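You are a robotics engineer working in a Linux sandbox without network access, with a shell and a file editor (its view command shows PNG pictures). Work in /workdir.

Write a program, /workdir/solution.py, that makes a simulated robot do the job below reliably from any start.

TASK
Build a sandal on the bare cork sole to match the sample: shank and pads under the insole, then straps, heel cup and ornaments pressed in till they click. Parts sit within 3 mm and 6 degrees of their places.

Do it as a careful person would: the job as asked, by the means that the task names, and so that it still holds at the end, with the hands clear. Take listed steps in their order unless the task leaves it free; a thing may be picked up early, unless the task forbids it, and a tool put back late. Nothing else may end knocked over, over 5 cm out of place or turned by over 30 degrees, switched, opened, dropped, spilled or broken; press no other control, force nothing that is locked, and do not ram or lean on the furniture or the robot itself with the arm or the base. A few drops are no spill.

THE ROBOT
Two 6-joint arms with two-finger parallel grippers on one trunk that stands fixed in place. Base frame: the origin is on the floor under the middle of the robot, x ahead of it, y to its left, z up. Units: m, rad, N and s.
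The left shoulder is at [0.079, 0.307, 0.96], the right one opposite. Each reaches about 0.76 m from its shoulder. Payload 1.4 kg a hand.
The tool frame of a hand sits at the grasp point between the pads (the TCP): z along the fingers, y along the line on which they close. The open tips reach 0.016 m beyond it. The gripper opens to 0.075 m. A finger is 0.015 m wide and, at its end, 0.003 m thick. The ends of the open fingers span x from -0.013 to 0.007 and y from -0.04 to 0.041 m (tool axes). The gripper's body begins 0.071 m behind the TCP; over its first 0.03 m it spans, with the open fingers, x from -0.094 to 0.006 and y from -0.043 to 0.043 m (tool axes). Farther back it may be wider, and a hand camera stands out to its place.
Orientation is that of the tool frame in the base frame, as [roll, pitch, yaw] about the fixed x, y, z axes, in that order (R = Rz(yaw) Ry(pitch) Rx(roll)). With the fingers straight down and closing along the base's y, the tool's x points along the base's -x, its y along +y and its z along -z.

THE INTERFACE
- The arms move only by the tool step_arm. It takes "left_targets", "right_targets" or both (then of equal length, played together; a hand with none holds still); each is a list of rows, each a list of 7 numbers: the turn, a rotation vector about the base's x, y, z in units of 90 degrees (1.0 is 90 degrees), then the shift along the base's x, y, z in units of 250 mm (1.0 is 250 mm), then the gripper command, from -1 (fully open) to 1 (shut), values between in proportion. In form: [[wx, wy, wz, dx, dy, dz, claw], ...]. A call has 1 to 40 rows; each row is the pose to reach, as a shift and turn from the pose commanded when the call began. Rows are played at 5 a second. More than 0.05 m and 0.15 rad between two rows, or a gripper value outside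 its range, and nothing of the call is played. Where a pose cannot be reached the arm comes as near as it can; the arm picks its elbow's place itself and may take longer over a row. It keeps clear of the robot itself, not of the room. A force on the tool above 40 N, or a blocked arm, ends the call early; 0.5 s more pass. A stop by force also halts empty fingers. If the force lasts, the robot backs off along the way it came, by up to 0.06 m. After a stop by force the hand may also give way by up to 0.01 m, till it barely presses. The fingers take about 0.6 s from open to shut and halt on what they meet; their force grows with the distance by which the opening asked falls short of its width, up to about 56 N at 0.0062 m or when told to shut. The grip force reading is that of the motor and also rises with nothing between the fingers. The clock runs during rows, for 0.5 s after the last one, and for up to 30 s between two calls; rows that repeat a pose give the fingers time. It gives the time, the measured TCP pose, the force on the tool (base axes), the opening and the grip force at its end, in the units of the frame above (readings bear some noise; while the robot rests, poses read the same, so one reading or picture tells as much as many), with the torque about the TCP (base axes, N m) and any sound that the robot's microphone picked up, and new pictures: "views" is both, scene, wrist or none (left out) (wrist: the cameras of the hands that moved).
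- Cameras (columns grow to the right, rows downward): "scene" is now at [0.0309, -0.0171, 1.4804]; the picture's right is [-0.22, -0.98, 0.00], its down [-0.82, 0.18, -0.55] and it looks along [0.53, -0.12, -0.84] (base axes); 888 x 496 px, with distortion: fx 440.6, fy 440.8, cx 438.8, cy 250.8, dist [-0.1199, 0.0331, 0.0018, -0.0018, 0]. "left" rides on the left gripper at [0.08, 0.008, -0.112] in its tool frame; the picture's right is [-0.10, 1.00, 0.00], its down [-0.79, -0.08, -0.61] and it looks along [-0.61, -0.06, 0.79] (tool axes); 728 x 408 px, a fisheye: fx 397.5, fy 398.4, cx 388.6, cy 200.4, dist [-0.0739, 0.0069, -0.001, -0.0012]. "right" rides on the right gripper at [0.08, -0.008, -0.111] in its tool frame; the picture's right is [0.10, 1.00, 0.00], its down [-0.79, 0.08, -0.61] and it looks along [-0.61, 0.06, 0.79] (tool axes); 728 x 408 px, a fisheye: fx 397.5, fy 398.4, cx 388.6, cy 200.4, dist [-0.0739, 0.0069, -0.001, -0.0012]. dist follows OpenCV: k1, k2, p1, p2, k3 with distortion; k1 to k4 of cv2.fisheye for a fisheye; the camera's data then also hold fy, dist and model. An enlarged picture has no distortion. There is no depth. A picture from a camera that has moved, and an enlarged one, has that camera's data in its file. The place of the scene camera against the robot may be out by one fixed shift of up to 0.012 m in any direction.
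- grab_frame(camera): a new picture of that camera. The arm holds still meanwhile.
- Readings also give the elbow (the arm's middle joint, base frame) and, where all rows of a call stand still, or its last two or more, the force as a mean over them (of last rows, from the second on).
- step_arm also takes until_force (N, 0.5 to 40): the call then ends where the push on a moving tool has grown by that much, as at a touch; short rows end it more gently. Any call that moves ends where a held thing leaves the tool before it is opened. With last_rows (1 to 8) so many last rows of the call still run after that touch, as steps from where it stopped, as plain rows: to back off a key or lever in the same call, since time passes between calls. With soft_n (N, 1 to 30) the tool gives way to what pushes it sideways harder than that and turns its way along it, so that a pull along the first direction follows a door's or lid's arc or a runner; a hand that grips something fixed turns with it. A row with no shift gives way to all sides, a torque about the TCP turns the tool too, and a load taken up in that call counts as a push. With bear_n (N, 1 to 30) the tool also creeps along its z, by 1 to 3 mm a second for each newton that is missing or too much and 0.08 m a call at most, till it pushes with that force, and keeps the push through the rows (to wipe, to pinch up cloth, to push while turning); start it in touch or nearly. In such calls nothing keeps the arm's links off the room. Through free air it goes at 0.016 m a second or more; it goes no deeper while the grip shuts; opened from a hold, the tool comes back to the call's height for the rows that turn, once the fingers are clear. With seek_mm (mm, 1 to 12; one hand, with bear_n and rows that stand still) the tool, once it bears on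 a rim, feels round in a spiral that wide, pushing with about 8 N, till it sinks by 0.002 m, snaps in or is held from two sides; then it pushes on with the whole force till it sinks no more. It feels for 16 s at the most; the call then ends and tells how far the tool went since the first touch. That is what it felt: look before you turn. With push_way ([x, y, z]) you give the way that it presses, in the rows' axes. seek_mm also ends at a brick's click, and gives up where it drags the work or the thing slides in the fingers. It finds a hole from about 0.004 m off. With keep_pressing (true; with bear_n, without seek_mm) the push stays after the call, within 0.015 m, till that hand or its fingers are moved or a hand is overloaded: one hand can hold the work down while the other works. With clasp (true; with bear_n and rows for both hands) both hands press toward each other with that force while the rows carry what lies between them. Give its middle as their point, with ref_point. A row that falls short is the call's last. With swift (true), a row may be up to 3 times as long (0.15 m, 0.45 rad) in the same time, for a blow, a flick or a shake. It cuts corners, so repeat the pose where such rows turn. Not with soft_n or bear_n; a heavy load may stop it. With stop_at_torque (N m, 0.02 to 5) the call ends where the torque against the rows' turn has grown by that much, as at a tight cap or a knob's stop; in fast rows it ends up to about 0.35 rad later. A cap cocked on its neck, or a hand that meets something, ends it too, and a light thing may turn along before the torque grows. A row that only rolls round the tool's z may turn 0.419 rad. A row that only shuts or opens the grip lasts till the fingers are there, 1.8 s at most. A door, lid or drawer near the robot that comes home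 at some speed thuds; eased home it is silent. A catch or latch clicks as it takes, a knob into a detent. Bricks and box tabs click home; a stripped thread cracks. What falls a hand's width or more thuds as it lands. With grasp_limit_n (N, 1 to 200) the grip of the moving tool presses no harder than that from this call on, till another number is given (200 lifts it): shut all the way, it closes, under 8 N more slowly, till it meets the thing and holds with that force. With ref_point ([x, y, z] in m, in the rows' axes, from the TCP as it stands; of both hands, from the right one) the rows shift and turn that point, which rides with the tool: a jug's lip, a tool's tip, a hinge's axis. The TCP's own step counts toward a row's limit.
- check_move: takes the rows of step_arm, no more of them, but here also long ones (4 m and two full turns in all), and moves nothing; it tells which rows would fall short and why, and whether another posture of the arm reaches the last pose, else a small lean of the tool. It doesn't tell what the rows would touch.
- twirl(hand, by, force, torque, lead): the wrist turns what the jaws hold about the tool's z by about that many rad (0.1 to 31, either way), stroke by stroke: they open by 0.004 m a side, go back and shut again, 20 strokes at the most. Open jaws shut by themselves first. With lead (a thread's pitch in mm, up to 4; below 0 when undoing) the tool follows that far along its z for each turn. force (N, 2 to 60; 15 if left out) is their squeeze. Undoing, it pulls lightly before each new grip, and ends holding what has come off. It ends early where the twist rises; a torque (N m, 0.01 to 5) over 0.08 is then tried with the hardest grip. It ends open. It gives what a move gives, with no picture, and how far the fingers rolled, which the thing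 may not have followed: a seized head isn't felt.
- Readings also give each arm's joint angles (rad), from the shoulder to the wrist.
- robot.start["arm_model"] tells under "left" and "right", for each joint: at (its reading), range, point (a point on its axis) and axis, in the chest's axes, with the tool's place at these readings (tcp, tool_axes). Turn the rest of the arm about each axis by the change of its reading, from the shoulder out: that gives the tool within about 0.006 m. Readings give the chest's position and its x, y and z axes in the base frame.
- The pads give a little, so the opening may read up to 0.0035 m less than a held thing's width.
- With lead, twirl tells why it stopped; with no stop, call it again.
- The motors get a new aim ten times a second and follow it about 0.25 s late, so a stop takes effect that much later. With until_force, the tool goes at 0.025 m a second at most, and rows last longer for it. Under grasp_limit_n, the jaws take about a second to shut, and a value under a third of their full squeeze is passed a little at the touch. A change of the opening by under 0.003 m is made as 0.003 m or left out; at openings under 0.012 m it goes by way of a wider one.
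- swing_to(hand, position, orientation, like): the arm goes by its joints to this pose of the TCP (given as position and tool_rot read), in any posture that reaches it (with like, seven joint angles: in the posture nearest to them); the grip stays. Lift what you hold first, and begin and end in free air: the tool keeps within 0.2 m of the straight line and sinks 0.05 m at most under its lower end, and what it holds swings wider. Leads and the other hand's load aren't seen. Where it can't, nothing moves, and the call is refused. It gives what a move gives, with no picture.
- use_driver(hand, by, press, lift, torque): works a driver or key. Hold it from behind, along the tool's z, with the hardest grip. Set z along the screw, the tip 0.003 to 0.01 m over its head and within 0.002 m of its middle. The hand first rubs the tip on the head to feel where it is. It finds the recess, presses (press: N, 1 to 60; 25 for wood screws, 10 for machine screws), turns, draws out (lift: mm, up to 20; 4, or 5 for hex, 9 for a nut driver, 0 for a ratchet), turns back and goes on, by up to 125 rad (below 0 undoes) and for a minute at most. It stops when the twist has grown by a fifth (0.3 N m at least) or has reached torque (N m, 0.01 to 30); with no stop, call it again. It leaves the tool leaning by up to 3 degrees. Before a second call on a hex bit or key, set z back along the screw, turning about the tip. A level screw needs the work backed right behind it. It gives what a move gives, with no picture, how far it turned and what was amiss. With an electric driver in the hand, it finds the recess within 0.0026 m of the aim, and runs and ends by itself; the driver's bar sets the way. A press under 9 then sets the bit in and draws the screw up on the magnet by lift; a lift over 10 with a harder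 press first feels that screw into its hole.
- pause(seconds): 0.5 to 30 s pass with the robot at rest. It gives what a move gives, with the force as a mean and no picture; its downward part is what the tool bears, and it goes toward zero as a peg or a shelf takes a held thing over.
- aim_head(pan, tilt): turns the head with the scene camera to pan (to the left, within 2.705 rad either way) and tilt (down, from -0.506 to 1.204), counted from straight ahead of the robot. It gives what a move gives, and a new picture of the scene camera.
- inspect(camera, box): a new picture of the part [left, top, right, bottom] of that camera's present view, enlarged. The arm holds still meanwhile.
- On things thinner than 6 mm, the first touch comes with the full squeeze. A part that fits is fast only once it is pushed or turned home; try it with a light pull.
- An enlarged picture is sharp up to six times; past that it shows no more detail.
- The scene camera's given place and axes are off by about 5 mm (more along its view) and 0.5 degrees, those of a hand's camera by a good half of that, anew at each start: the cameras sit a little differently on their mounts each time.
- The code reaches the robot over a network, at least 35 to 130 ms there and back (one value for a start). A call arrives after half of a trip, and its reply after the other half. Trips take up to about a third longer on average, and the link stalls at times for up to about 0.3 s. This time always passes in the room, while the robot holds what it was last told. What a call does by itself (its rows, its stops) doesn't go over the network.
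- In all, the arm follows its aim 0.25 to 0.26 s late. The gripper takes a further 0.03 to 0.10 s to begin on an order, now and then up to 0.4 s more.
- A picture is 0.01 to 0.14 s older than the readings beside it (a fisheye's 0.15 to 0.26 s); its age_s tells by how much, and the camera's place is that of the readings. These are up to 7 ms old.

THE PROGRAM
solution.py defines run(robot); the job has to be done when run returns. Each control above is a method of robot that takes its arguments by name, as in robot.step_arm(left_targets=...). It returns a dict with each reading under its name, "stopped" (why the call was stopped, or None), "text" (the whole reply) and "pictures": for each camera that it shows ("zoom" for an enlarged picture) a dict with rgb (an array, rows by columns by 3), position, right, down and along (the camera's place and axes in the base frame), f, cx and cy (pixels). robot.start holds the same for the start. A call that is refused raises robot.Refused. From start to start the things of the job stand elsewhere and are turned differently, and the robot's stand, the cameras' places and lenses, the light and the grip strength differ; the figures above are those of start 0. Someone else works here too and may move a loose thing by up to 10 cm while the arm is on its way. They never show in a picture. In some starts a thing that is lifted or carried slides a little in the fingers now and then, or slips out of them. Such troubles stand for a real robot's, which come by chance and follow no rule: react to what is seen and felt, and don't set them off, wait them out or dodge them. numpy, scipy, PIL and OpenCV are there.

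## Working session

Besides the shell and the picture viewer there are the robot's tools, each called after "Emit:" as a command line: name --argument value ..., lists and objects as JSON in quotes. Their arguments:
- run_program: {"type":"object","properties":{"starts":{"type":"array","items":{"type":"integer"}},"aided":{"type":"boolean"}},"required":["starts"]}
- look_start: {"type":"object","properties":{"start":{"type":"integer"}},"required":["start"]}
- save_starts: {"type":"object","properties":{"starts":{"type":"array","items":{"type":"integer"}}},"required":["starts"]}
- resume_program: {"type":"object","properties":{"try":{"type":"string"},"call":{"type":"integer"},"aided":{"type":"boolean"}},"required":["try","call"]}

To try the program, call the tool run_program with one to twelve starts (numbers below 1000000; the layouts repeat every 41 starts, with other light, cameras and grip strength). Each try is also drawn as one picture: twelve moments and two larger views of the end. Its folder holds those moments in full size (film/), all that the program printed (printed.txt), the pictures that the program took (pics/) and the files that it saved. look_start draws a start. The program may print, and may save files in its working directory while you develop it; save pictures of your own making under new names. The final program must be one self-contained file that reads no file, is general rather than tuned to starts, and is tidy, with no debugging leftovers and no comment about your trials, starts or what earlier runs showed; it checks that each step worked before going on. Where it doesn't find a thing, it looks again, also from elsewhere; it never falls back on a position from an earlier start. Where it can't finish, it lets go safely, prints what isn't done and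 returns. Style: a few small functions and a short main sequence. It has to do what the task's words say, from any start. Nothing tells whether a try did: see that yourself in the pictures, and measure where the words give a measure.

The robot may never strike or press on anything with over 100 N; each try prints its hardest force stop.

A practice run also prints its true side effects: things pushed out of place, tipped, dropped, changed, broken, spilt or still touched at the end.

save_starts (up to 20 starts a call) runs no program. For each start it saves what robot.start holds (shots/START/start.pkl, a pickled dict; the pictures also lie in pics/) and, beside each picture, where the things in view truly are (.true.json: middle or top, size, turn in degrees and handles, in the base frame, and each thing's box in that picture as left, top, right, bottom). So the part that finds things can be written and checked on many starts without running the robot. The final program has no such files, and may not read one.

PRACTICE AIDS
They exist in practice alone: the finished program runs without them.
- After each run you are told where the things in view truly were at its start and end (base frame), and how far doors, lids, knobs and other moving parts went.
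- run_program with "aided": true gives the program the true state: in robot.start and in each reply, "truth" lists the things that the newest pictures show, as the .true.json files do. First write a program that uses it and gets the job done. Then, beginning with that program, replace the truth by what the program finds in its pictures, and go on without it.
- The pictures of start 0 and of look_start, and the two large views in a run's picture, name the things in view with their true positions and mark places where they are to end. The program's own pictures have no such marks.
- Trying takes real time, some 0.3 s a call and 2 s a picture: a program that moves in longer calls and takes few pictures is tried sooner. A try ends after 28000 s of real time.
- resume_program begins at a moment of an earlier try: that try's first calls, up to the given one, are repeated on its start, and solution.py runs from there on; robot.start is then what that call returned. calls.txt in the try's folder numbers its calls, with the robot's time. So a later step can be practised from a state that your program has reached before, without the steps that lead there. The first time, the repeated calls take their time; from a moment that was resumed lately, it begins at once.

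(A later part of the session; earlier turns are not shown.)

```bash
cd /workdir && ls && wc -l src/*.py && cat src/10_geom.py src/20_models.py
```

```text
__pycache__
bak
build.py
dev
ed.py
full.sh
lg.py
mont.py
pics
runs
shots
sol.py
solution.py
src
src_046
start0
sum.sh
t.sh
tr.sh
v
   219 src/10_geom.py
   193 src/20_models.py
   188 src/30_vision.py
   224 src/40_find.py
   185 src/50_arm.py
   350 src/60_plan.py
   250 src/70_bench.py
   127 src/80_work.py
   231 src/85_fit.py
    65 src/90_main.py
  2032 total
import contextlib
import copy
import functools
import itertools

import cv2
import numpy as np
from scipy import ndimage, sparse
from scipy.interpolate import CubicSpline
from scipy.optimize import least_squares
from scipy.spatial.transform import Rotation

MM = 0.001
UP = np.array([0.0, 0.0, 1.0])


# ---------------------------------------------------------------- geometry

def turn(axis, angle):
    """Rotation matrices about axis 0, 1 or 2."""
    angle = np.asarray(angle, float)
    i, j = (axis + 1) % 3, (axis + 2) % 3
    R = np.zeros(angle.shape + (3, 3))
    R[..., axis, axis] = 1
    R[..., i, i] = R[..., j, j] = np.cos(angle)
    R[..., j, i] = np.sin(angle)
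    R[..., i, j] = -np.sin(angle)
    return R


def pose(R=np.eye(3), p=(0, 0, 0)):
    R, p = np.asarray(R, float), np.asarray(p, float)
    T = np.zeros(np.broadcast_shapes(R.shape[:-2], p.shape[:-1]) + (4, 4))
    T[..., :3, :3], T[..., :3, 3], T[..., 3, 3] = R, p, 1
    return T


def shift(*p):
    return pose(p=np.ravel(p))


def backed(tool, by):
    return tool @ shift(0, 0, -by)


def raised(T, by):
    return shift(0, 0, by) @ T


def inv(T):
    Rt = T[..., :3, :3].swapaxes(-1, -2)
    return pose(Rt, -(Rt @ T[..., :3, 3:])[..., 0])


def apply(T, points):
    return points @ T[..., :3, :3].swapaxes(-1, -2) + T[..., None, :3, 3]


def unit(v):
    return v / (np.linalg.norm(v, axis=-1, keepdims=True) + 1e-12)


def few(points):
    return points[::max(1, len(points) // 150)]


def rotvec(R):
    return Rotation.from_matrix(R[..., :3, :3]).as_rotvec()


def gap(A, B):
    """Shift and turn (6 numbers, in the parent's axes) that take pose B to pose A."""
    return np.r_[A[:3, 3] - B[:3, 3], rotvec(A[:3, :3] @ B[:3, :3].T)]


def nudged(T, d):
    return pose(Rotation.from_rotvec(d[3:]).as_matrix() @ T[:3, :3], T[:3, 3] + d[:3])


# ---------------------------------------------------------------- solids

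(TABLE, LEATHER, CORK, PIT, BLACK, BEIGE, WOOD, GOLD, SILVER, STEEL, BLUE, GREEN, FINGER, SHADE, CARD, THREAD,
 MIRROR) = range(17)
TONES = np.array([
    (0, 0, 0), (-0.26, 0.52, 0.21), (-0.12, 0.29, 0.21), (-0.2, 0.29, 0.2), (-0.47, 0.1, 0.02), (0.04, 0.08, 0.08),
    (-0.15, 0.24, 0.2), (-0.16, 0.28, 0.65), (-0.02, -0.05, -0.1), (-0.08, -0.07, -0.14), (-0.11, -0.84, -0.5),
    (-0.14, -0.58, 0.54), (-0.36, -0.04, -0.13), (-0.41, 0.52, 0.29), (0.11, -0.035, -0.07), (0.05, 0.03, 0),
    (-0.03, 0, 0)], np.float32)


def area_vector(loop):
    return np.cross(loop, np.roll(loop, -1, axis=0)).sum(0) / 2


def loft(rings, material, caps=True):
    """Faces of the solid that runs through these rings of points (mm)."""
    rings = np.asarray(rings, float)
    sides = np.stack([rings[:-1], np.roll(rings[:-1], -1, 1), np.roll(rings[1:], -1, 1), rings[1:]], 2)
    loops = list(sides.reshape(-1, 4, 3)) + [rings[0][::-1], rings[-1]]
    way = 1 if sum(area_vector(loop) @ loop.mean(0) for loop in loops) > 0 else -1
    return [(material, [loop[::way]]) for loop in (loops if caps else loops[:-2])]


def level(outline, z):
    return np.c_[outline, np.full(len(outline), z)]


def prism(outline, low, high, material, caps=True):
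    return loft([level(outline, low), level(outline, high)], material, caps)


def pit(outline, low, high, material):
    """Walls of a hollow."""
    return [(material, [loop[::-1]]) for _, (loop,) in prism(outline, low, high, material, caps=False)]


def flat(outline, z, material, holes=()):
    loop = level(outline, z)
    return [(material, [loop[::1 if area_vector(loop)[2] > 0 else -1]] + [level(h, z) for h in holes])]


def oblong(w, h, x=0, y=0, r=0, steps=4):
    corners = np.array([[1, 1], [-1, 1], [-1, -1], [1, -1]]) * [w / 2 - r, h / 2 - r] + [x, y]
    if not r:
        return corners
    a = (np.arange(4)[:, None] + np.linspace(0, 1, steps + 1)) * np.pi / 2
    return (corners[:, None] + r * np.stack([np.cos(a), np.sin(a)], -1)).reshape(-1, 2)


def circle(r, x=0, y=0, n=24):
    a = np.arange(n) * 2 * np.pi / n
    return np.c_[x + r * np.cos(a), y + r * np.sin(a)]


def lathe(profile, material, n=24, x=0):
    return loft([level(circle(r, x, 0, n), z) for r, z in profile], material)


def curve(points, count):
    """A smooth line through the points."""
    run = np.r_[0, np.cumsum(np.linalg.norm(np.diff(points, axis=0), axis=1))]
    return CubicSpline(run, points)(np.interp(np.linspace(0, len(run) - 1, count), np.arange(len(run)), run))


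def moved(faces, T):
    return [(m, [loop @ T[:3, :3].T + T[:3, 3] / MM for loop in loops]) for m, loops in faces]


def loop_normals(loop):
    return unit(np.roll(loop, -1, 0) - np.roll(loop, 1, 0))[:, ::-1] * [1, -1]


def normals_of(line):
    d = unit(np.gradient(line[:, :2], axis=0))
    return np.c_[d[:, 1], -d[:, 0]]


class Solid:
    """Flat faces with their colours, and the edges where they meet."""

    def __init__(self, faces):
        self.faces = faces
        self.material = np.array([m for m, _ in faces])
        self.normal = unit(np.array([area_vector(loops[0]) for _, loops in faces]))
        self.anchor = np.array([loops[0].mean(0) for _, loops in faces]) * MM
        loops = [(f, loop) for f, (_, ls) in enumerate(faces) for loop in ls]
        ends = np.concatenate([np.stack([loop, np.roll(loop, -1, 0)], 1) for _, loop in loops])
        owner = np.concatenate([np.full(len(loop), f) for f, loop in loops])
        ids = np.unique(ends.reshape(-1, 3).round(4) + 0.0, axis=0, return_inverse=True)[1].reshape(-1, 2)
        _, self.first, edge = np.unique(np.sort(ids, 1), axis=0, return_index=True, return_inverse=True)
        self.ends = ends[self.first] * MM
        self.sides = np.stack([owner[self.first]] * 2, 1)
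        self.sides[edge.ravel(), 1] = owner
        self.rims = sparse.csr_matrix((np.ones(len(owner), np.float32), (owner, edge.ravel())))
        a, b = self.sides.T
        self.sharp = (a == b) | (self.material[a] != self.material[b]) | ((self.normal[a] * self.normal[b]).sum(1) < 0.8)
        self.points = np.unique(self.ends.reshape(-1, 3), axis=0)
        self.low, self.high = self.points.min(0), self.points.max(0)
        self.middle = (self.low + self.high) / 2
        self.radius = np.linalg.norm(self.points - self.middle, axis=1).max()

    def skin(self):
        """Points on the surface, about a millimetre apart, and their materials."""
        points, materials = [], []
        for (material, loops), n in zip(self.faces, self.normal):
            u = unit(loops[0][1] - loops[0][0])
            axes = np.stack([u, np.cross(n, u)])
            plane = [(loop - loops[0][0]) @ axes.T for loop in loops]
            low, size = plane[0].min(0), np.ptp(plane[0], axis=0) + 1e-6
            cells = np.ceil(size).astype(int)
            mask = cv2.fillPoly(np.zeros(cells[::-1] + 1, np.uint8),
                                [np.rint((p - low) / size * cells).astype(np.int32) for p in plane], 1)
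            points.append((np.argwhere(mask)[:, ::-1] * size / cells + low) @ axes + loops[0][0])
            materials.append(np.full(len(points[-1]), material))
        points = np.concatenate(points)
        keep = np.unique(np.rint(points / 0.9).astype(int) @ [1, 1000, 1000000], return_index=True)[1]
        return points[keep] * MM, np.concatenate(materials)[keep]

    def hit(self, T, rays):
        """Depth and face met by each ray (x, y at depth 1) of a camera in whose frame this lies at T."""
        depth, face = np.full(len(rays), np.inf), np.full(len(rays), -1)
        ends = apply(T, self.ends)
        if ends[..., 2].max() < 0.02:
            return depth, face
        ends = (ends[..., :2] / np.maximum(ends[..., 2:], 0.005)).astype(np.float32)
        near = np.flatnonzero(((rays >= ends.min((0, 1))) & (rays <= ends.max((0, 1)))).all(1))
        (x0, y0), (x1, y1) = ends.transpose(1, 2, 0)[..., None]
        x, y = rays[near].T.astype(np.float32)
        crossed = ((y0 > y) != (y1 > y)) & (((x1 - x0) * (y - y0) > (y1 - y0) * (x - x0)) == (y1 > y0))
        normal = self.normal @ T[:3, :3].T
        offset = (normal * apply(T, self.anchor)).sum(1)
        front = np.flatnonzero(offset < 0)
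        f, r = np.nonzero((self.rims[front] @ crossed.astype(np.float32)).astype(np.int8) & 1)
        f, r = front[f], near[r]
        z = np.abs(offset[f] / ((normal[f, :2] * rays[r]).sum(1) + normal[f, 2] + 1e-12))
        order = np.argsort(-z)
        depth[r[order]], face[r[order]] = z[order], f[order]
        return depth, face


# ---------------------------------------------------------------- the things, measured in mm

TOP, FLOOR, TAB, STUD_PIN, BUCKLE_PIN = 34.0, 31.1, 9.5, 5.6, 3.9
OUTLINE = curve(np.array([
    (-0.7, -127.8), (-17.9, -122.3), (-26.6, -115.2), (-33.3, -104.1), (-37.2, -87.1), (-39.5, -59.7),
    (-41.7, -30.8), (-45.9, -1.4), (-48.9, 26.0), (-48.6, 48.6), (-44.4, 71.7), (-37.4, 91.2), (-27.2, 107.4),
    (-15.2, 119.1), (-3.3, 125.3), (8.7, 127.0), (18.4, 125.1), (28.0, 118.5), (37.1, 106.7), (44.6, 89.0),
    (48.3, 68.9), (49.0, 44.9), (45.8, 20.4), (40.3, -9.2), (37.3, -34.7), (37.0, -63.7), (35.6, -88.6),
    (31.9, -104.3), (25.2, -115.3), (16.5, -122.4), (-0.7, -127.8)]), 91)[:-1]
SLOTS = {"heel cup": (-0.78, -82.0, 32.23, 10), "instep strap": (-2.0, -22.5, 34.94, 20),
         "wide strap": (-1.6, 29.7, 41.95, 28), "toe strap": (2.39, 73.8, 39.95, 12)}
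POCKETS = {"shank": (oblong(14, 90), -1.62, -17.57, 6), "heel pad": (circle(17.85, n=32), -0.61, -90.86, 9),
           "forefoot pad": (oblong(52, 30, r=12), 0.38, 53.74, 9)}
PADS = {"heel pad": BLUE, "forefoot pad": GREEN}
ARCHES = {
    "toe strap": [(40.0, 9.5), (38.9, 16.3), (35.6, 22.1), (29.9, 27.0), (21.6, 30.7), (11.6, 33.1), (0, 34.0)],
    "wide strap": [(42.0, 9.5), (40.8, 23.1), (37.6, 33.5), (32.2, 41.7), (24.2, 47.5), (13.7, 50.6), (0, 51.8)],
    "instep strap": [(35.0, 9.5), (34.3, 29.3), (32.0, 46.4), (28.1, 59.8), (25.6, 64.7), (22.5, 68.6),
                     (18.7, 71.2), (14.2, 72.9), (0, 74.0)]}
STITCHES = {"toe strap": (24, 4.44), "wide strap": (31, 4.37), "instep strap": (37, 4.22)}
CUP_MIDDLE = 24
CUP_WALL = [(32.7, 46.9, 27.7), (31.9, 37.1, 37.0), (30.5, 27.8, 43.7), (28.0, 19.4, 48.6), (23.3, 11.6, 52.6),
            (16.2, 5.1, 55.4), (7.4, 1.3, 56.9), (0, -0.1, 57.3)]


def mirrored(half):
    half = np.array(half, float)
    other = half[-2::-1].copy()
    other[:, 0] *= -1
    return np.r_[half, other]


def inset(by, from_slots):
    """The sole's outline drawn in by so much, with a notch where a slot comes near."""
    line = OUTLINE + by * loop_normals(OUTLINE)
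    for x, y, half, width in SLOTS.values():
        ends = y + np.array([-1, 1]) * (width / 2 + 3 + from_slots)
        for side, end in itertools.product((-1, 1), ends):
            after = np.roll(line, -1, 0)
            i = np.flatnonzero(((line[:, 1] > end) != (after[:, 1] > end)) & (line[:, 0] * side > 0))[0]
            cuts = [line[i] + (after[i] - line[i]) * (end + d - line[i, 1]) / (after[i, 1] - line[i, 1])
                    for d in (0.01 * side, -0.01 * side)]
            if abs(cuts[0][0] - x) > half - 2 - from_slots:
                line = np.insert(line, i + 1, cuts, axis=0)
        beside = (line[:, 1] > ends[0]) & (line[:, 1] < ends[1])
        line[beside, 0] = x + np.clip(line[beside, 0] - x, 2 + from_slots - half, half - 2 - from_slots)
    return line


def sole_faces():
    slots = [oblong(10.8, 3.8, -0.75, -122.4)]
    slots += [oblong(3.8, width + 0.8, x + side * half, y) for x, y, half, width in SLOTS.values() for side in (-1, 1)]
    pockets = [(shape * (1 + 1.15 / np.ptp(shape, axis=0)) + [x, y], FLOOR - depth)
               for shape, x, y, depth in POCKETS.values()]
    recess = inset(8.6, 0)
    faces = prism(OUTLINE, 0, 5.1, BLACK, False) + prism(OUTLINE, 5.1, 31, CORK, False)
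    faces += prism(OUTLINE, 31, TOP, LEATHER, False) + flat(OUTLINE, TOP, LEATHER, [recess] + slots)
    faces += pit(recess, FLOOR, TOP, SHADE) + flat(recess, FLOOR, CORK, [shape for shape, _ in pockets])
    for slot in slots:
        faces += pit(slot, 24, TOP, SHADE) + flat(slot, 24, SHADE)
    for shape, low in pockets:
        faces += pit(shape, low, FLOOR, PIT) + flat(shape, low, PIT)
    return faces


def pad_faces(name, scale=1.0):
    shape, depth = scale * POCKETS[name][0], POCKETS[name][3]
    profile = ((0.9, 0), (0, 0.9), (0, depth - 0.9), (0.9, depth))
    return loft([level(shape - by * loop_normals(shape), z) for by, z in profile], PADS[name])


def tab_faces(width, x, y=0.0, angle=0.0):
    rings = [level(oblong(1.2, width - 2.8), 0), level(oblong(3, width), 2), level(oblong(3, width), TAB - 0.001)]
    return moved(loft(rings, LEATHER), pose(turn(2, angle), [x * MM, y * MM, 0]))


def arch_of(name):
    line = curve(mirrored(ARCHES[name]), 2 * len(mirrored(ARCHES[name])) - 1)
    normals = normals_of(line)
    normals[[0, -1]] = (1, 0), (-1, 0)
    return line, normals


def strap_faces(name):
    width, (line, normals) = SLOTS[name][3], arch_of(name)
    rings = [[(x + i * nx * 1.48, j * (width / 2 + 2.95), z + i * nz * 1.48) for i, j in oblong(2, 2)]
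             for (x, z), (nx, nz) in zip(line, normals)]
    return loft(rings, LEATHER) + tab_faces(width, line[0, 0]) + tab_faces(width, -line[0, 0])


def stitch_faces(name):
    (count, pitch), line = STITCHES[name], curve(mirrored(ARCHES[name]), 400)
    line += 1.55 * normals_of(line)
    run = np.r_[0, np.cumsum(np.linalg.norm(np.diff(line, axis=0), axis=1))]
    along, across = oblong(2.5, 0.9).T
    at = run[-1] / 2 + pitch * (np.arange(count)[:, None] - (count - 1) / 2) + along
    return [(THREAD, [np.c_[x, side * (SLOTS[name][3] / 2 + 0.8) - across, z]])
            for x, z in zip(*(np.interp(at, run, v) for v in line.T)) for side in (-1, 1)]


def cup_faces():
    wall = curve(mirrored(CUP_WALL), 29)
    rings = [[(*(point[:2] + i * normal * 1.37), z) for i, z in ((1, TAB), (-1, TAB), (-1, point[2]), (1, point[2]))]
             for point, normal in zip(wall, normals_of(wall))]
    return loft(rings, LEATHER) + tab_faces(10, 32.23, 40.5) + tab_faces(10, -32.23, 40.5) + tab_faces(10, 0, 0, np.pi / 2)


def stud_faces(radius, dome, pin, material, wall):
    cap = [(dome * np.cos(a), 10.66 + 4 * np.sin(a)) for a in np.radians([0, 25, 50, 72])]
    body = lathe([(radius, STUD_PIN), (radius, 10.65)] + cap, material)
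    return ([(wall, loops) for _, loops in body[:24]] + body[24:]
            + lathe([(pin - 1.05, 0), (pin, 1.7), (pin, STUD_PIN - 0.001)], material, 12))


def buckle_faces():
    half = mirrored([(25.4, 0), (24.5, 5.4), (21.6, 8.55), (16.0, 11.0), (9.6, 12.0), (0, 10.85)])
    line, section = curve(np.r_[half, -half[1:]], 41)[:-1], mirrored([(2.26, 0), (2.43, 0.75), (2.1, 2.2), (1.2, 3.2), (0, 3.5)])
    plan = line[:, None] + section[:, :1] * loop_normals(line)[:, None]
    rings = np.dstack([plan, 3.8 + section[:, 1] - 4.1 * (plan[..., 0] / 25) ** 2])
    faces = loft(np.r_[rings, rings[:1]], GOLD, False) + prism(oblong(21.65, 10.8), BUCKLE_PIN, 6.3, GOLD)
    faces += prism(oblong(6.9, 18), BUCKLE_PIN + 0.1, 6.55, GOLD)
    faces += sum((flat(oblong(20, 2.4, 0, y, 1.1, 2), 6.6, STEEL) for y in (-3.73, 0, 3.73)), [])
    return faces + sum((lathe([(0.1, 0), (1.35, 1.3), (0.85, 1.35), (0.85, BUCKLE_PIN - 0.01)], STEEL, 8, x) for x in (-7, 7)), [])


def stand_faces():
    posts = prism(circle(6, 0, 7, 12), 6.01, 18, WOOD) + prism(circle(5, 0, 45, 12), 6.01, 18, WOOD)
    return prism(oblong(50, 150), 0, 6, WOOD) + prism(oblong(18, 64, 0, -38), 6.01, 18, WOOD) + posts


def sign_faces():
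    card = np.array([(-19.5, -45, 2), (-1.1, -45, 48), (-1.1, 45, 48), (-19.5, 45, 2)])
    return loft([[(-20, y, 0), (20, y, 0), (0, y, 50)] for y in (-48, 48)], WOOD) + [(CARD, [card])]


def seat(x, y, z):
    return shift(x * MM, y * MM, z * MM)


def on_strap(name, pin):
    return SEATS[name] @ seat(0, 0, ARCHES[name][-1][1] + 1.5 - pin)


SEATS = {name: seat(x, y, FLOOR - depth) for name, (_, x, y, depth) in POCKETS.items()}
SEATS["insole"] = seat(0, 0, FLOOR)
SEATS.update({name: seat(*SLOTS[name][:2], TOP - TAB) for name in ARCHES})
SEATS["heel cup"] = seat(-0.77, -122.4, TOP - TAB)
CARRIERS = {"small stud": "toe strap", "buckle": "wide strap", "large stud": "instep strap"}
INLAYS, UPPERS = (*POCKETS, "insole"), (*ARCHES, "heel cup")
PINS = {"small stud": STUD_PIN, "buckle": BUCKLE_PIN, "large stud": STUD_PIN}
SEATS.update({name: on_strap(strap, PINS[name]) for name, strap in CARRIERS.items()})

FACES = {"shank": prism(POCKETS["shank"][0], 0, 6, STEEL), **{name: pad_faces(name) for name in PADS}}
FACES.update({name: strap_faces(name) for name in ARCHES})
FACES.update({
    "sole": sole_faces(), "insole": prism(inset(9.6, 1), 0, 4, BEIGE), "heel cup": cup_faces(),
    "small stud": stud_faces(7, 5.1, 2.1, GOLD, GOLD), "large stud": stud_faces(11, 8, 3, SILVER, MIRROR), "buckle": buckle_faces(),
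    "stand": stand_faces(), "block": prism(oblong(50, 30), 0, 12, WOOD), "rest": prism(oblong(30, 220), 0, 14, WOOD),
    "sign": sign_faces()})


@functools.lru_cache(maxsize=20)
def sandal(parts):
    """The sole with these parts in their places."""
    shown = [name for name in parts if name not in POCKETS or "insole" not in parts]
    return Solid(FACES["sole"] + [face for name in shown for face in moved(FACES[name], SEATS[name])])


FACES["sample"] = [(m, [loop[::-1] * [-1, 1, 1] for loop in loops]) for m, loops in sandal(tuple(SEATS)).faces]
SOLIDS = {name: Solid(faces) for name, faces in FACES.items()}
CLOSE_UP = {**SOLIDS, **{name: Solid(FACES[name] + stitch_faces(name)) for name in ARCHES},
            **{name: Solid(pad_faces(name, 0.982)) for name in PADS}}

FINGER_RINGS = [(16, 4.2, -3.8, 0.1, 1.8), (15.5, 6, -5.4, 0.1, 2.7), (2, 6, -17.7, 0.1, 5.2), (-11.4, 6.1, -29.9, 0.9, 7.6),
                (-24.3, 6.2, -41, 1.6, 12.9), (-47.6, 6.3, -63, 3, 22.6), (-62, 6.4, -90, 3.6, 25)]


def tips(opening):
    """Corners of the pads' ends in the tool frame; they reach a little beyond what shows of the fingers."""
    return np.array([(x, y * (opening / 2 + 3), 17.2) for x in (-7.7, 7.7) for y in (-1, 1)]) * MM


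@functools.lru_cache(maxsize=40)
def fingers(opening):
    """Both fingers and the gripper's body in the tool frame, at this opening in mm."""
    faces = prism(oblong(100, 86, -44), -90, -63, FINGER)
    for side in (-1, 1):
        faces += loft([[(x, side * (opening / 2 + y), z)
                        for x, y in ((front, inner), (front, outer), (back, min(outer, inner + 3)), (back, inner))]
                       for z, front, back, inner, outer in FINGER_RINGS], FINGER)
    return Solid(faces)
```

```bash
cd /workdir && cat src/30_vision.py src/40_find.py
```

```text
# ---------------------------------------------------------------- seeing

def tone(rgb):
    """Brightness, redness and yellowness, such that light and colour cast only add to them."""
    r, g, b = np.moveaxis(np.log(np.asarray(rgb, np.float32) + 6), -1, 0)
    return np.stack([0.35 * (r + g + b) / 3, 1.3 * (r - g), 0.9 * (g - b)], -1).astype(np.float32)


def sample(image, pixels):
    x, y = np.moveaxis(pixels.astype(np.float32), -1, 0)
    return cv2.remap(image, x, y, cv2.INTER_LINEAR, borderMode=cv2.BORDER_REPLICATE)


def raw_pixels(lens, points):
    """Where points in a camera's frame show in its distorted picture."""
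    r = np.linalg.norm(points[:, :2], axis=1, keepdims=True) + 1e-9
    out = np.arctan2(r, points[:, 2:]) if lens["model"] == "fisheye" else r / points[:, 2:]
    return lens["f"] * out * (1 + lens["dist"][0] * out ** 2 + lens["dist"][1] * out ** 4) * points[:, :2] / r + [lens["cx"], lens["cy"]]


class Picture:
    """A picture without distortion and its camera's pose in some frame."""

    def __init__(self, shot, T=None):
        self.T = pose(np.c_[shot["right"], shot["down"], shot["along"]], shot["position"]) if T is None else T
        self.f, self.centre = shot["f"], np.array([shot["cx"], shot["cy"]]) - 0.5
        self.rgb = np.asarray(shot["rgb"])
        self.size = np.array(self.rgb.shape[1::-1])
        self.blurs = {}

    def placed(self, T):
        other = copy.copy(self)
        other.T = T
        return other

    def scale(self, point):
        """Pixels to a metre at this point."""
        return self.f / ((point - self.T[:3, 3]) @ self.T[:3, 2])

    def tones(self, blur):
        if blur not in self.blurs:
            self.blurs[blur] = tone(cv2.GaussianBlur(self.rgb.astype(np.float32), (0, 0), blur))
        return self.blurs[blur]

    def pixels(self, points):
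        local = (points - self.T[:3, 3]) @ self.T[:3, :3]
        return local[..., :2] / np.maximum(local[..., 2:], 1e-3) * self.f + self.centre

    def shows(self, points, margin=0):
        pixels = self.pixels(points)
        return ((pixels > margin) & (pixels < self.size - margin)).all(-1)

    def read(self, pixels, blur):
        return sample(self.tones(blur), pixels)


class Outline:
    """Points on the visible edges of a solid, with the change of tone to be expected across each."""

    def __init__(self, picture, solid, T, others=(), count=400):
        view = inv(picture.T)
        local = view @ T
        front = ((inv(local)[:3, 3] - solid.anchor) * solid.normal).sum(1) > 0
        a, b = front[solid.sides.T]
        edges = np.flatnonzero((a != b) | (a & solid.sharp))
        ends = picture.pixels(apply(T, solid.ends[edges]))
        along = ends[:, 1] - ends[:, 0]
        shown = ((ends.max(1) > 0) & (ends.min(1) < picture.size)).all(1)
        run = np.r_[0, np.cumsum(np.minimum(np.linalg.norm(along, axis=1), 1000) * shown + 1e-9)]
        at = (np.arange(count) + (0.5 + 0.618 * np.arange(count)) % 1) / count * run[-1]
        k = np.maximum(np.searchsorted(run, at) - 1, 0)
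        edge, part = edges[k], (at - run[k]) / (run[k + 1] - run[k])
        points = solid.ends[edge, 0] + part[:, None] * (solid.ends[edge, 1] - solid.ends[edge, 0])
        depth, pixels = apply(local, points)[:, 2], picture.pixels(apply(T, points))
        normal = unit(along[k])[:, ::-1] * [1, -1]
        rays = (np.r_[pixels - 0.05 * normal, pixels + 0.05 * normal] - picture.centre) / picture.f
        z, face = solid.hit(local, rays)
        own = face >= 0
        material = np.where(own, solid.material[face], TABLE)
        for other, place in others:
            z2, face2 = other.hit(view @ place, rays)
            nearer = z2 < z
            z[nearer], material[nearer], own[nearer] = z2[nearer], other.material[face2[nearer]], False
        z, own, material, face = (v.reshape(2, -1) for v in (z, own, material, face))
        on = own & ((np.abs(z - depth) < 0.6 * MM) | (face[..., None] == solid.sides[edge]).any(-1))
        smooth = on.all(0) & (material[0] == material[1]) & (solid.normal[face].prod(0).sum(1) > 0.8)
        keep = on.any(0) & (on | (z > depth - 0.6 * MM)).all(0) & ~smooth & picture.shows(apply(T, points), 3) & (depth > 0.02)
        self.edge, self.part, self.points, self.normal = edge[keep], part[keep], points[keep], normal[keep]
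        self.pixels, self.material, self.on = pixels[keep], material[:, keep], on[:, keep]
        self.change = TONES[self.material[1]] - TONES[self.material[0]]
        self.plain = np.linalg.norm(self.change, axis=1) < 0.05
        self.change[self.plain] = [0.1, 0, 0]
        self.spacing = run[-1] / count

    def strength(self, step):
        """How well steps of tone, one set for each point, agree with those expected: 0 to 1."""
        shape = (-1,) + (1,) * (step.ndim - 2)
        size = np.linalg.norm(self.change, axis=1).reshape(shape)
        seen = np.einsum("n...k,nk->n...", step, unit(self.change).astype(np.float32))
        seen = np.where(self.plain.reshape(shape), np.abs(step[..., 0]), seen)
        return np.maximum(seen, 0) / (np.abs(seen) + 0.25 * size + 0.03)

    def measure(self, picture, reach):
        """Offset of the best edge within reach (pixels) along each point's normal, and its strength."""
        blur = 0.8 if reach < 10 else 1.5
        stride = max(0.5, reach / 16)
        s = np.arange(-reach, reach + 0.01, stride)
        line = self.pixels[:, None] + s[:, None] * self.normal[:, None]
        n, t = self.normal[:, None], self.normal[:, None, ::-1] * [1, -1]
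        step = sum(picture.read(line + 1.3 * blur * n + k * t, blur) - picture.read(line - 1.3 * blur * n + k * t, blur)
                   for k in (-1.5, 0, 1.5)) / 3
        power = self.strength(step)
        peak = (power[:, 1:-1] >= power[:, :-2]) & (power[:, 1:-1] > power[:, 2:])
        best = np.argmax(peak * power[:, 1:-1] * (1 - 0.35 * (s[1:-1] / reach) ** 2), axis=1)
        rows = np.arange(len(best))
        a, b, c = (power[rows, best + i] for i in range(3))
        offset = s[best + 1] + stride * np.clip(0.5 * (a - c) / np.minimum(a - 2 * b + c, -1e-6), -1, 1)
        return offset, b * peak[rows, best]


def slopes(picture, outline, T):
    """Pixels by which each outline point moves along its normal for a nudge of the pose T."""
    world = apply(T, outline.points)
    local = (world - picture.T[:3, 3]) @ picture.T[:3, :3]
    n = outline.normal
    g = np.c_[n, -(n * local[:, :2]).sum(1) / local[:, 2]] * (picture.f / local[:, 2:]) @ picture.T[:3, :3].T
    return np.c_[g, np.cross(world - T[:3, 3], g)]


def slide(picture, outline, reach):
    """The shift in the picture, up to reach pixels, at which the outline fits best, and how well."""
    stride = max(1.5, reach / 20)
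    s = np.arange(-reach, reach + 0.01, stride)
    grid = np.stack(np.meshgrid(s, s), -1).reshape(-1, 2)
    blur = round(0.7 * stride * 2) / 2
    at, n = outline.pixels[:, None] + grid, 1.5 * blur * outline.normal[:, None]
    power = outline.strength(picture.read(at + n, blur) - picture.read(at - n, blur))
    weight = np.where(outline.plain, 0.3, 1.0)
    score = weight @ power / weight.sum() * (1 - 0.1 * (grid ** 2).sum(1) / reach ** 2)
    return grid[score.argmax()], score.max()


def swung(picture, solid, T, reach, others=()):
    """The pose T, swung about the camera by up to reach metres to where the solid's outline fits best."""
    outline = Outline(picture, solid, T, others, 250)
    if len(outline.points) < 15:
        return T
    eye, middle = picture.T[:3, 3], apply(T, outline.points).mean(0)
    step = picture.T[:3, :2] @ slide(picture, outline, reach * picture.scale(middle))[0] / picture.scale(middle)
    R = Rotation.align_vectors([middle + step - eye], [middle - eye])[0].as_matrix()
    return pose(R, eye - R @ eye) @ T


def belief(T, pivot, spread):
    """Information on the pose T, from spreads of its shift and turn along and about the axes of a pivot."""
    back, arm = pivot[:3, :3].T, pivot[:3, 3] - T[:3, 3]
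    A = np.block([[back, back @ np.cross(np.eye(3), arm).T], [0 * back, back]]) / np.array(spread)[:, None]
    return A.T @ A


class Fit:
    """The pose of a solid that best explains the edges in some pictures, given a guess and its spread."""

    def __init__(self, views, solid, guess, spread, reaches=(16, 8, 4, 3), start=None, count=500):
        self.T = guess if start is None else start
        prior = np.diag(1 / np.square(spread)) if np.ndim(spread) == 1 else spread
        self.quality, self.info, self.seen = 0.0, prior, 0
        for reach in reaches:
            outlines = [(p, Outline(p, solid, self.T, others, count)) for p, others in views]
            outlines = [(p, o) for p, o in outlines if len(o.points)]
            if sum(len(o.points) for _, o in outlines) < 15:
                self.quality = 0.0
                return
            J = np.concatenate([slopes(p, o, self.T) for p, o in outlines])
            offset, power = np.concatenate([o.measure(p, reach) for p, o in outlines], axis=1)
            plain = np.concatenate([o.plain for _, o in outlines])
            density = np.concatenate([np.full(len(o.points), min(1, o.spacing / 12)) for _, o in outlines])
            trust = np.clip(power / 0.6, 0, 1) ** 2 * np.where(plain, 0.3, 1) * density
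            d, pull = np.zeros(6), gap(guess, self.T)
            for scale in reach * np.geomspace(0.6, 0.2, 6):
                w = trust / (1 + ((offset - J @ d) / scale) ** 2) ** 2 / (0.7 * scale) ** 2
                self.info = J.T @ (w[:, None] * J) + prior
                d = np.linalg.solve(self.info, J.T @ (w * offset) + prior @ pull)
            self.T = nudged(self.T, d)
            good = (np.abs(offset - J @ d) < reach / 2) & (power > 0.3)
            self.quality, self.seen = np.average(good, weights=np.where(plain, 0.1, 1)), len(good)


# ---------------------------------------------------------------- finding things on the table

TABLE_Z, TABLE_SIZE = 0.74, np.array([0.42, 1.2])
TILTS = {**dict.fromkeys(PADS, (0, 90)), **dict.fromkeys(ARCHES, (90, 0, 180)), "heel cup": (90, 0, -148),
         "small stud": (0, 43, 90, 140, 180), "large stud": (0, 32, 90, 180), "buckle": (0, 180)}
SUPPORTS = {"shank": ("block", 0.012), "insole": ("rest", 0.014), "buckle": ("stand", 0.018)}
STUDS = ("small stud", "large stud")
ROUND = ("heel pad", *STUDS)
SEARCH_ORDER = (("sole",), ("sample",), ("insole", "buckle", "shank", *PADS), ("stand",), ("sign",),
                ("heel cup", *ARCHES), ("large stud", "small stud"))
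REVERSIBLE = ("shank", "forefoot pad", "buckle", *ARCHES)
PROPS = [np.eye(3), *turn(0, [-0.45, 0.45]), *turn(1, [-0.45, 0.45])]


def lying(name, tilt, x=0.0, y=0.0, yaw=0.0, level=0.0, prop=PROPS[0]):
    """Pose of a thing that rests, tilted by so many degrees and perhaps propped up, with its middle over (x, y)."""
    solid, R = SOLIDS[name], prop @ turn(0, np.radians(tilt))
    base = np.r_[(R @ solid.middle)[:2], (solid.points @ R[2]).min()]
    return pose(turn(2, yaw), [x, y, TABLE_Z + level]) @ pose(R, -base)


def middle_of(name, T):
    return apply(T, SOLIDS[name].middle[None])[..., 0, :]


def top_of(name, T):
    """The middle of a part's upper face."""
    points = SOLIDS[name].skin[0]
    return (T @ shift(0, 0, points[np.hypot(*points.T[:2]) < 0.003, 2].max()))[:3, 3]


def lowest(name, T):
    """Height of a thing's lowest point over the table."""
    return apply(T, SOLIDS[name].points)[:, 2].min() - TABLE_Z


def tilt_of(T):
    return np.degrees(np.arccos(np.clip(T[2, 2], -1, 1)))


def settled(name, T):
    """The resting pose that is nearest to T."""
    x, y, _ = middle_of(name, T)
    tilt = -tilt_of(T) if name == "heel cup" and T[2, 1] < 0 else tilt_of(T)
    tilt = min(TILTS.get(name, (0,)), key=lambda t: abs(t - tilt))
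    yaw = np.arctan2(T[0, 2], -T[1, 2]) if 0 < tilt < 180 else np.arctan2(T[1, 0], T[0, 0])
    return lying(name, tilt, x, y, yaw, min(levels_of(name), key=lambda level: abs(level - lowest(name, T))))


def perched(name, T):
    """Whether a part lies on or against another thing."""
    rest = settled(name, T)
    heights = np.sort(apply(np.array([T, rest]), SOLIDS[name].points)[..., 2])
    return name in SEATS and (np.abs(heights[0] - heights[1]).max() > 0.007 or abs(tilt_of(T) - tilt_of(rest)) > 12)


def unseated(name, T, seat_pose):
    """The farthest that a point of the part lies from its place; a round part may be turned."""
    off = gap(T, seat_pose) * [1, 1, 1, 1, 1, name not in ROUND]
    return np.linalg.norm(off[:3] + np.cross(off[3:], SOLIDS[name].points @ T[:3, :3].T), axis=1).max()


def twins_of(name):
    """Turns that leave a part looking the same."""
    count = 24 if name in ROUND else 2 if name in REVERSIBLE else 1
    return pose(turn(2, np.arange(count) * 2 * np.pi / count))


def levels_of(name):
    return (SUPPORTS[name][1], 0.0) if name in SUPPORTS else (0.0,)


def yaws_of(name, tilt, step):
    if name == "sign" or name in ROUND and tilt % 180 == 0:
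        return np.zeros(1)
    return np.arange(0, np.pi if name in REVERSIBLE and tilt % 180 == 0 else 2 * np.pi, np.radians(step))


def top_view(shots, size=0.0006):
    """One picture, looking straight down, from several that were taken from the same place."""
    first = Picture(shots[0])
    eye, R = first.T[:3, 3], np.array([[0, -1, 0], [-1, 0, 0], [0, 0, -1.0]])
    f, centre = (eye[2] - TABLE_Z) / size, (np.array([0.9, 0.92]) - eye[1::-1]) / size
    rgb = np.zeros((int(0.82 / size), int(1.7 / size), 3), np.uint8)
    back = np.linalg.inv([[f, 0, centre[0] - 0.5], [0, f, centre[1] - 0.5], [0, 0, 1]])
    for p in map(Picture, shots):
        warp = np.array([[p.f, 0, p.centre[0]], [0, p.f, p.centre[1]], [0, 0, 1]]) @ p.T[:3, :3].T @ R @ back
        cv2.warpPerspective(p.rgb, warp, rgb.shape[1::-1], rgb, cv2.INTER_LINEAR | cv2.WARP_INVERSE_MAP,
                            cv2.BORDER_TRANSPARENT)
    return Picture({"rgb": rgb, "f": f, "cx": centre[0], "cy": centre[1]}, pose(R, eye))


def ground(picture, pixels, height=TABLE_Z):
    """Where the rays of these pixels come down to that height."""
    rays = np.concatenate([(pixels - picture.centre) / picture.f, np.ones(pixels.shape[:-1] + (1,))], -1)
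    rays = rays @ picture.T[:3, :3].T
    return picture.T[:3, 3] + rays * (height - picture.T[2, 3]) / np.minimum(rays[..., 2:], -1e-3)


def find_table(view):
    """Near right and far left corner of the table's top."""
    step = 0.004
    grid = np.stack(np.meshgrid(np.arange(0.1, 0.92, step), np.arange(-0.9, 1.0, step), [TABLE_Z], indexing="ij"), -1)[:, :, 0]
    tones = view.read(view.pixels(grid), 1.5)
    central = (np.abs(grid[..., 0] - 0.48) < 0.1) & (np.abs(grid[..., 1]) < 0.4)
    off = np.linalg.norm((tones - np.median(tones[central], axis=0)) * [0.2, 1, 1], axis=-1)
    deep, wide = np.rint(TABLE_SIZE / step).astype(int)
    weights = np.repeat([-4, 0, 1, 4], [8, 3, deep - 8, 8])[:, None] * np.ones(wide)
    sums = cv2.matchTemplate(np.exp(-(off / 0.06) ** 2).astype(np.float32), weights.astype(np.float32), cv2.TM_CCORR)
    row, column = np.unravel_index(sums.argmax(), sums.shape)
    light = np.median(tones[:, column:column + wide, 0], axis=1)
    near_far = np.clip(row + 11 + deep + np.arange(-4, 12), 0, len(light) - 1)
    shadow = near_far[(light - ndimage.median_filter(light, 7))[near_far].argmin()]
    corner = np.array([grid[shadow, 0, 0] - step - TABLE_SIZE[0], grid[0, column, 1]])
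    return np.array([corner, corner + TABLE_SIZE])


class Finder:
    """Finds resting things in one picture by their colours, and checks them by their edges."""

    def __init__(self, picture, table, known=()):
        self.picture, self.others, self.close = picture, [], bool(known)
        self.shrink = max(1, round(0.0012 * picture.f / (picture.T[2, 3] - TABLE_Z)))
        tones = picture.tones(0.8)[::self.shrink, ::self.shrink]
        spots = ground(picture, np.indices(tones.shape[1::-1]).T * self.shrink)[..., :2]
        self.on_table = ((spots > table[0]) & (spots < table[1])).all(-1)
        self.open = ((spots > table[0]) & (spots < table[1] + [0.07, 0.02])).all(-1)
        self.shown, self.level = np.full(self.open.shape, TABLE, np.uint8), np.zeros(self.open.shape)
        for solid, T in known:
            self.explain(solid, T)
        self.tones, self.unlike = tones - np.median(tones[self.on_table & self.open], axis=0), {}
        if self.close:
            near = {m: ndimage.binary_dilation(self.shown == m, iterations=3) for m in np.unique(self.shown)}
            expected = np.any([where & ((self.match(m) > 0.55) | (m == FINGER)) for m, where in near.items()], 0)
            self.open |= ndimage.binary_dilation(self.shown != TABLE, iterations=2) & ~expected

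    def match(self, material):
        """How much each pixel is like this material: 1 if alike, 0 if no more so than the table."""
        if material not in self.unlike:
            weights = np.array([0.6 if material in (BLACK, CARD) else 0.25, 1, 1], np.float32)
            apart = np.linalg.norm(TONES[material] * weights) if material not in (TABLE, MIRROR) else np.float32(1e-6)
            self.unlike[material] = np.linalg.norm((self.tones - TONES[material]) * weights, axis=-1) / apart
        return np.clip(1.3 * (1 - self.unlike[material]), 0, 1)

    def pattern(self, solid, T, cells=26):
        """Pixels of a grid over the solid and the material that each shows, and pixels all round it."""
        pixels = self.picture.pixels(apply(T, solid.points))
        pitch = np.ptp(pixels, axis=0).prod() ** 0.5 / cells
        grid = np.stack(np.meshgrid(*map(np.arange, pixels.min(0) - 3 * pitch, pixels.max(0) + 3 * pitch, [pitch] * 2)), -1)
        rays = (grid.reshape(-1, 2) - self.picture.centre) / self.picture.f
        face = solid.hit(inv(self.picture.T) @ T, rays)[1].reshape(grid.shape[:2])
        ring = ndimage.binary_dilation(face >= 0, iterations=3) & ~ndimage.binary_dilation(face >= 0)
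        return grid[face >= 0] / self.shrink, solid.material[face[face >= 0]], grid[ring] / self.shrink

    def poses_at(self, name, peak):
        """Poses in which a thing may lie at this place in the picture."""
        level = self.level[tuple(slice(max(0, i - 6), i + 7) for i in peak)].max() * self.close
        tilts = TILTS.get(name, (0,))[:None if self.close else 1 + (name in UPPERS)]
        for tilt, prop in itertools.product(tilts, PROPS if level and name in SEATS and name not in STUDS else PROPS[:1]):
            height = middle_of(name, lying(name, tilt, level=level or levels_of(name)[0], prop=prop))[2]
            x, y, _ = ground(self.picture, peak[::-1] * self.shrink, height)
            yield from (lying(name, tilt, x, y, yaw, level or levels_of(name)[0], prop) for yaw in yaws_of(name, tilt, 12))

    def guesses(self, name, solid):
        """Likely poses of a thing, by colour alone, each with its score."""
        centre = ground(self.picture, np.argwhere(self.on_table).mean(0)[::-1] * self.shrink)
        shares = np.bincount(self.pattern(solid, lying(name, 0, *centre[:2]))[1])
        radius = solid.radius * self.picture.f / (self.picture.T[2, 3] - TABLE_Z) / self.shrink
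        maps = {m: cv2.GaussianBlur(self.match(m) * self.open, (0, 0), radius / 25) for m in np.unique(solid.material)}
        own = np.max([maps[m] for m in np.flatnonzero(shares > 0.15 * shares.sum())], axis=0)
        heat = cv2.GaussianBlur(own * self.on_table, (0, 0), radius / 2.5)
        peaks = np.argwhere((heat == ndimage.maximum_filter(heat, int(radius) + 1)) & (heat > 0.03))
        steps = np.linspace(-0.6, 0.6, 17) * radius
        shifts = np.stack(np.meshgrid(steps, steps), -1).reshape(-1, 1, 2)
        for peak in sorted(peaks, key=lambda p: -heat[tuple(p)])[:3 if self.close else 5]:
            for T in self.poses_at(name, peak):
                inside, materials, ring = self.pattern(solid, T)
                score = sum(sample(maps[m], inside[materials == m] + shifts).sum(1) for m in np.unique(materials))
                score = (score - 0.7 * sample(own, ring + shifts).sum(1)) / len(inside)
                middle = middle_of(name, T)
                spot = ground(self.picture, (peak[::-1] + shifts[score.argmax(), 0]) * self.shrink, middle[2])
                yield score.max(), shift(spot - middle) @ T

    def check(self, name, solid, guess):
        height, lean = (0.01, 0.2) if perched(name, guess) else (0.002, 0.01)
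        prior = belief(guess, shift(middle_of(name, guess)), [0.01, 0.01, height, lean, lean, 0.2])
        return Fit([(self.picture, self.others)], solid, guess, prior, (12, 8, 5, 3), count=250)

    def find(self, name, solid):
        """A score from 0 to 1 and the best pose for a thing."""
        guesses = sorted(self.guesses(name, solid), key=lambda guess: -guess[0])[:12 if self.close else 5]
        fits = [(min(1, score / 0.5), self.check(name, solid, T)) for score, T in guesses]
        return max(((share * fit.quality * (fit.seen > 60), fit.T) for share, fit in fits), key=lambda f: f[0], default=(0, None))

    def search(self, solids, last):
        """Poses of those things that the picture shows: first those that are where they were, then the large and plain."""
        fits = {name: self.check(name, solid, last[name]) for name, solid in solids.items() if name in last}
        poses = {name: fit.T for name, fit in fits.items() if fit.quality > 0.65}
        for name, T in poses.items():
            self.explain(solids[name], T)
        for group in SEARCH_ORDER:
            found = {name: self.find(name, solids[name]) for name in group if name in solids and name not in poses}
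            while found and max(score for score, _ in found.values()) > (0.58 if self.close else 0.4):
                name = max(found, key=lambda n: found[n][0])
                poses[name] = found.pop(name)[1]
                self.explain(solids[name], poses[name])
                for other, (_, T) in found.items():
                    if T is not None and np.linalg.norm(middle_of(other, T) - middle_of(name, poses[name])) < 0.05:
                        found[other] = self.find(other, solids[other])
            for name in set(found) & set(last) - set(SEATS):
                self.explain(solids[name], last[name])
        return poses

    def explain(self, solid, T):
        """Leaves the pixels of a thing that was found out of further searches, and notes what they should show."""
        self.others.append((solid, T))
        points, materials = apply(T, solid.skin[0]), solid.skin[1]
        order = np.argsort(-points @ self.picture.T[:3, 2])
        order = order[self.picture.shows(points[order], self.shrink)]
        where = tuple(np.rint(self.picture.pixels(points[order]) / self.shrink).astype(int).T[::-1])
        self.shown[where], self.level[where] = materials[order], (points[order, 2] - TABLE_Z) * (materials[order] != FINGER)
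        self.open &= cv2.dilate(self.shown, np.ones((4, 4), np.uint8)) == TABLE
```

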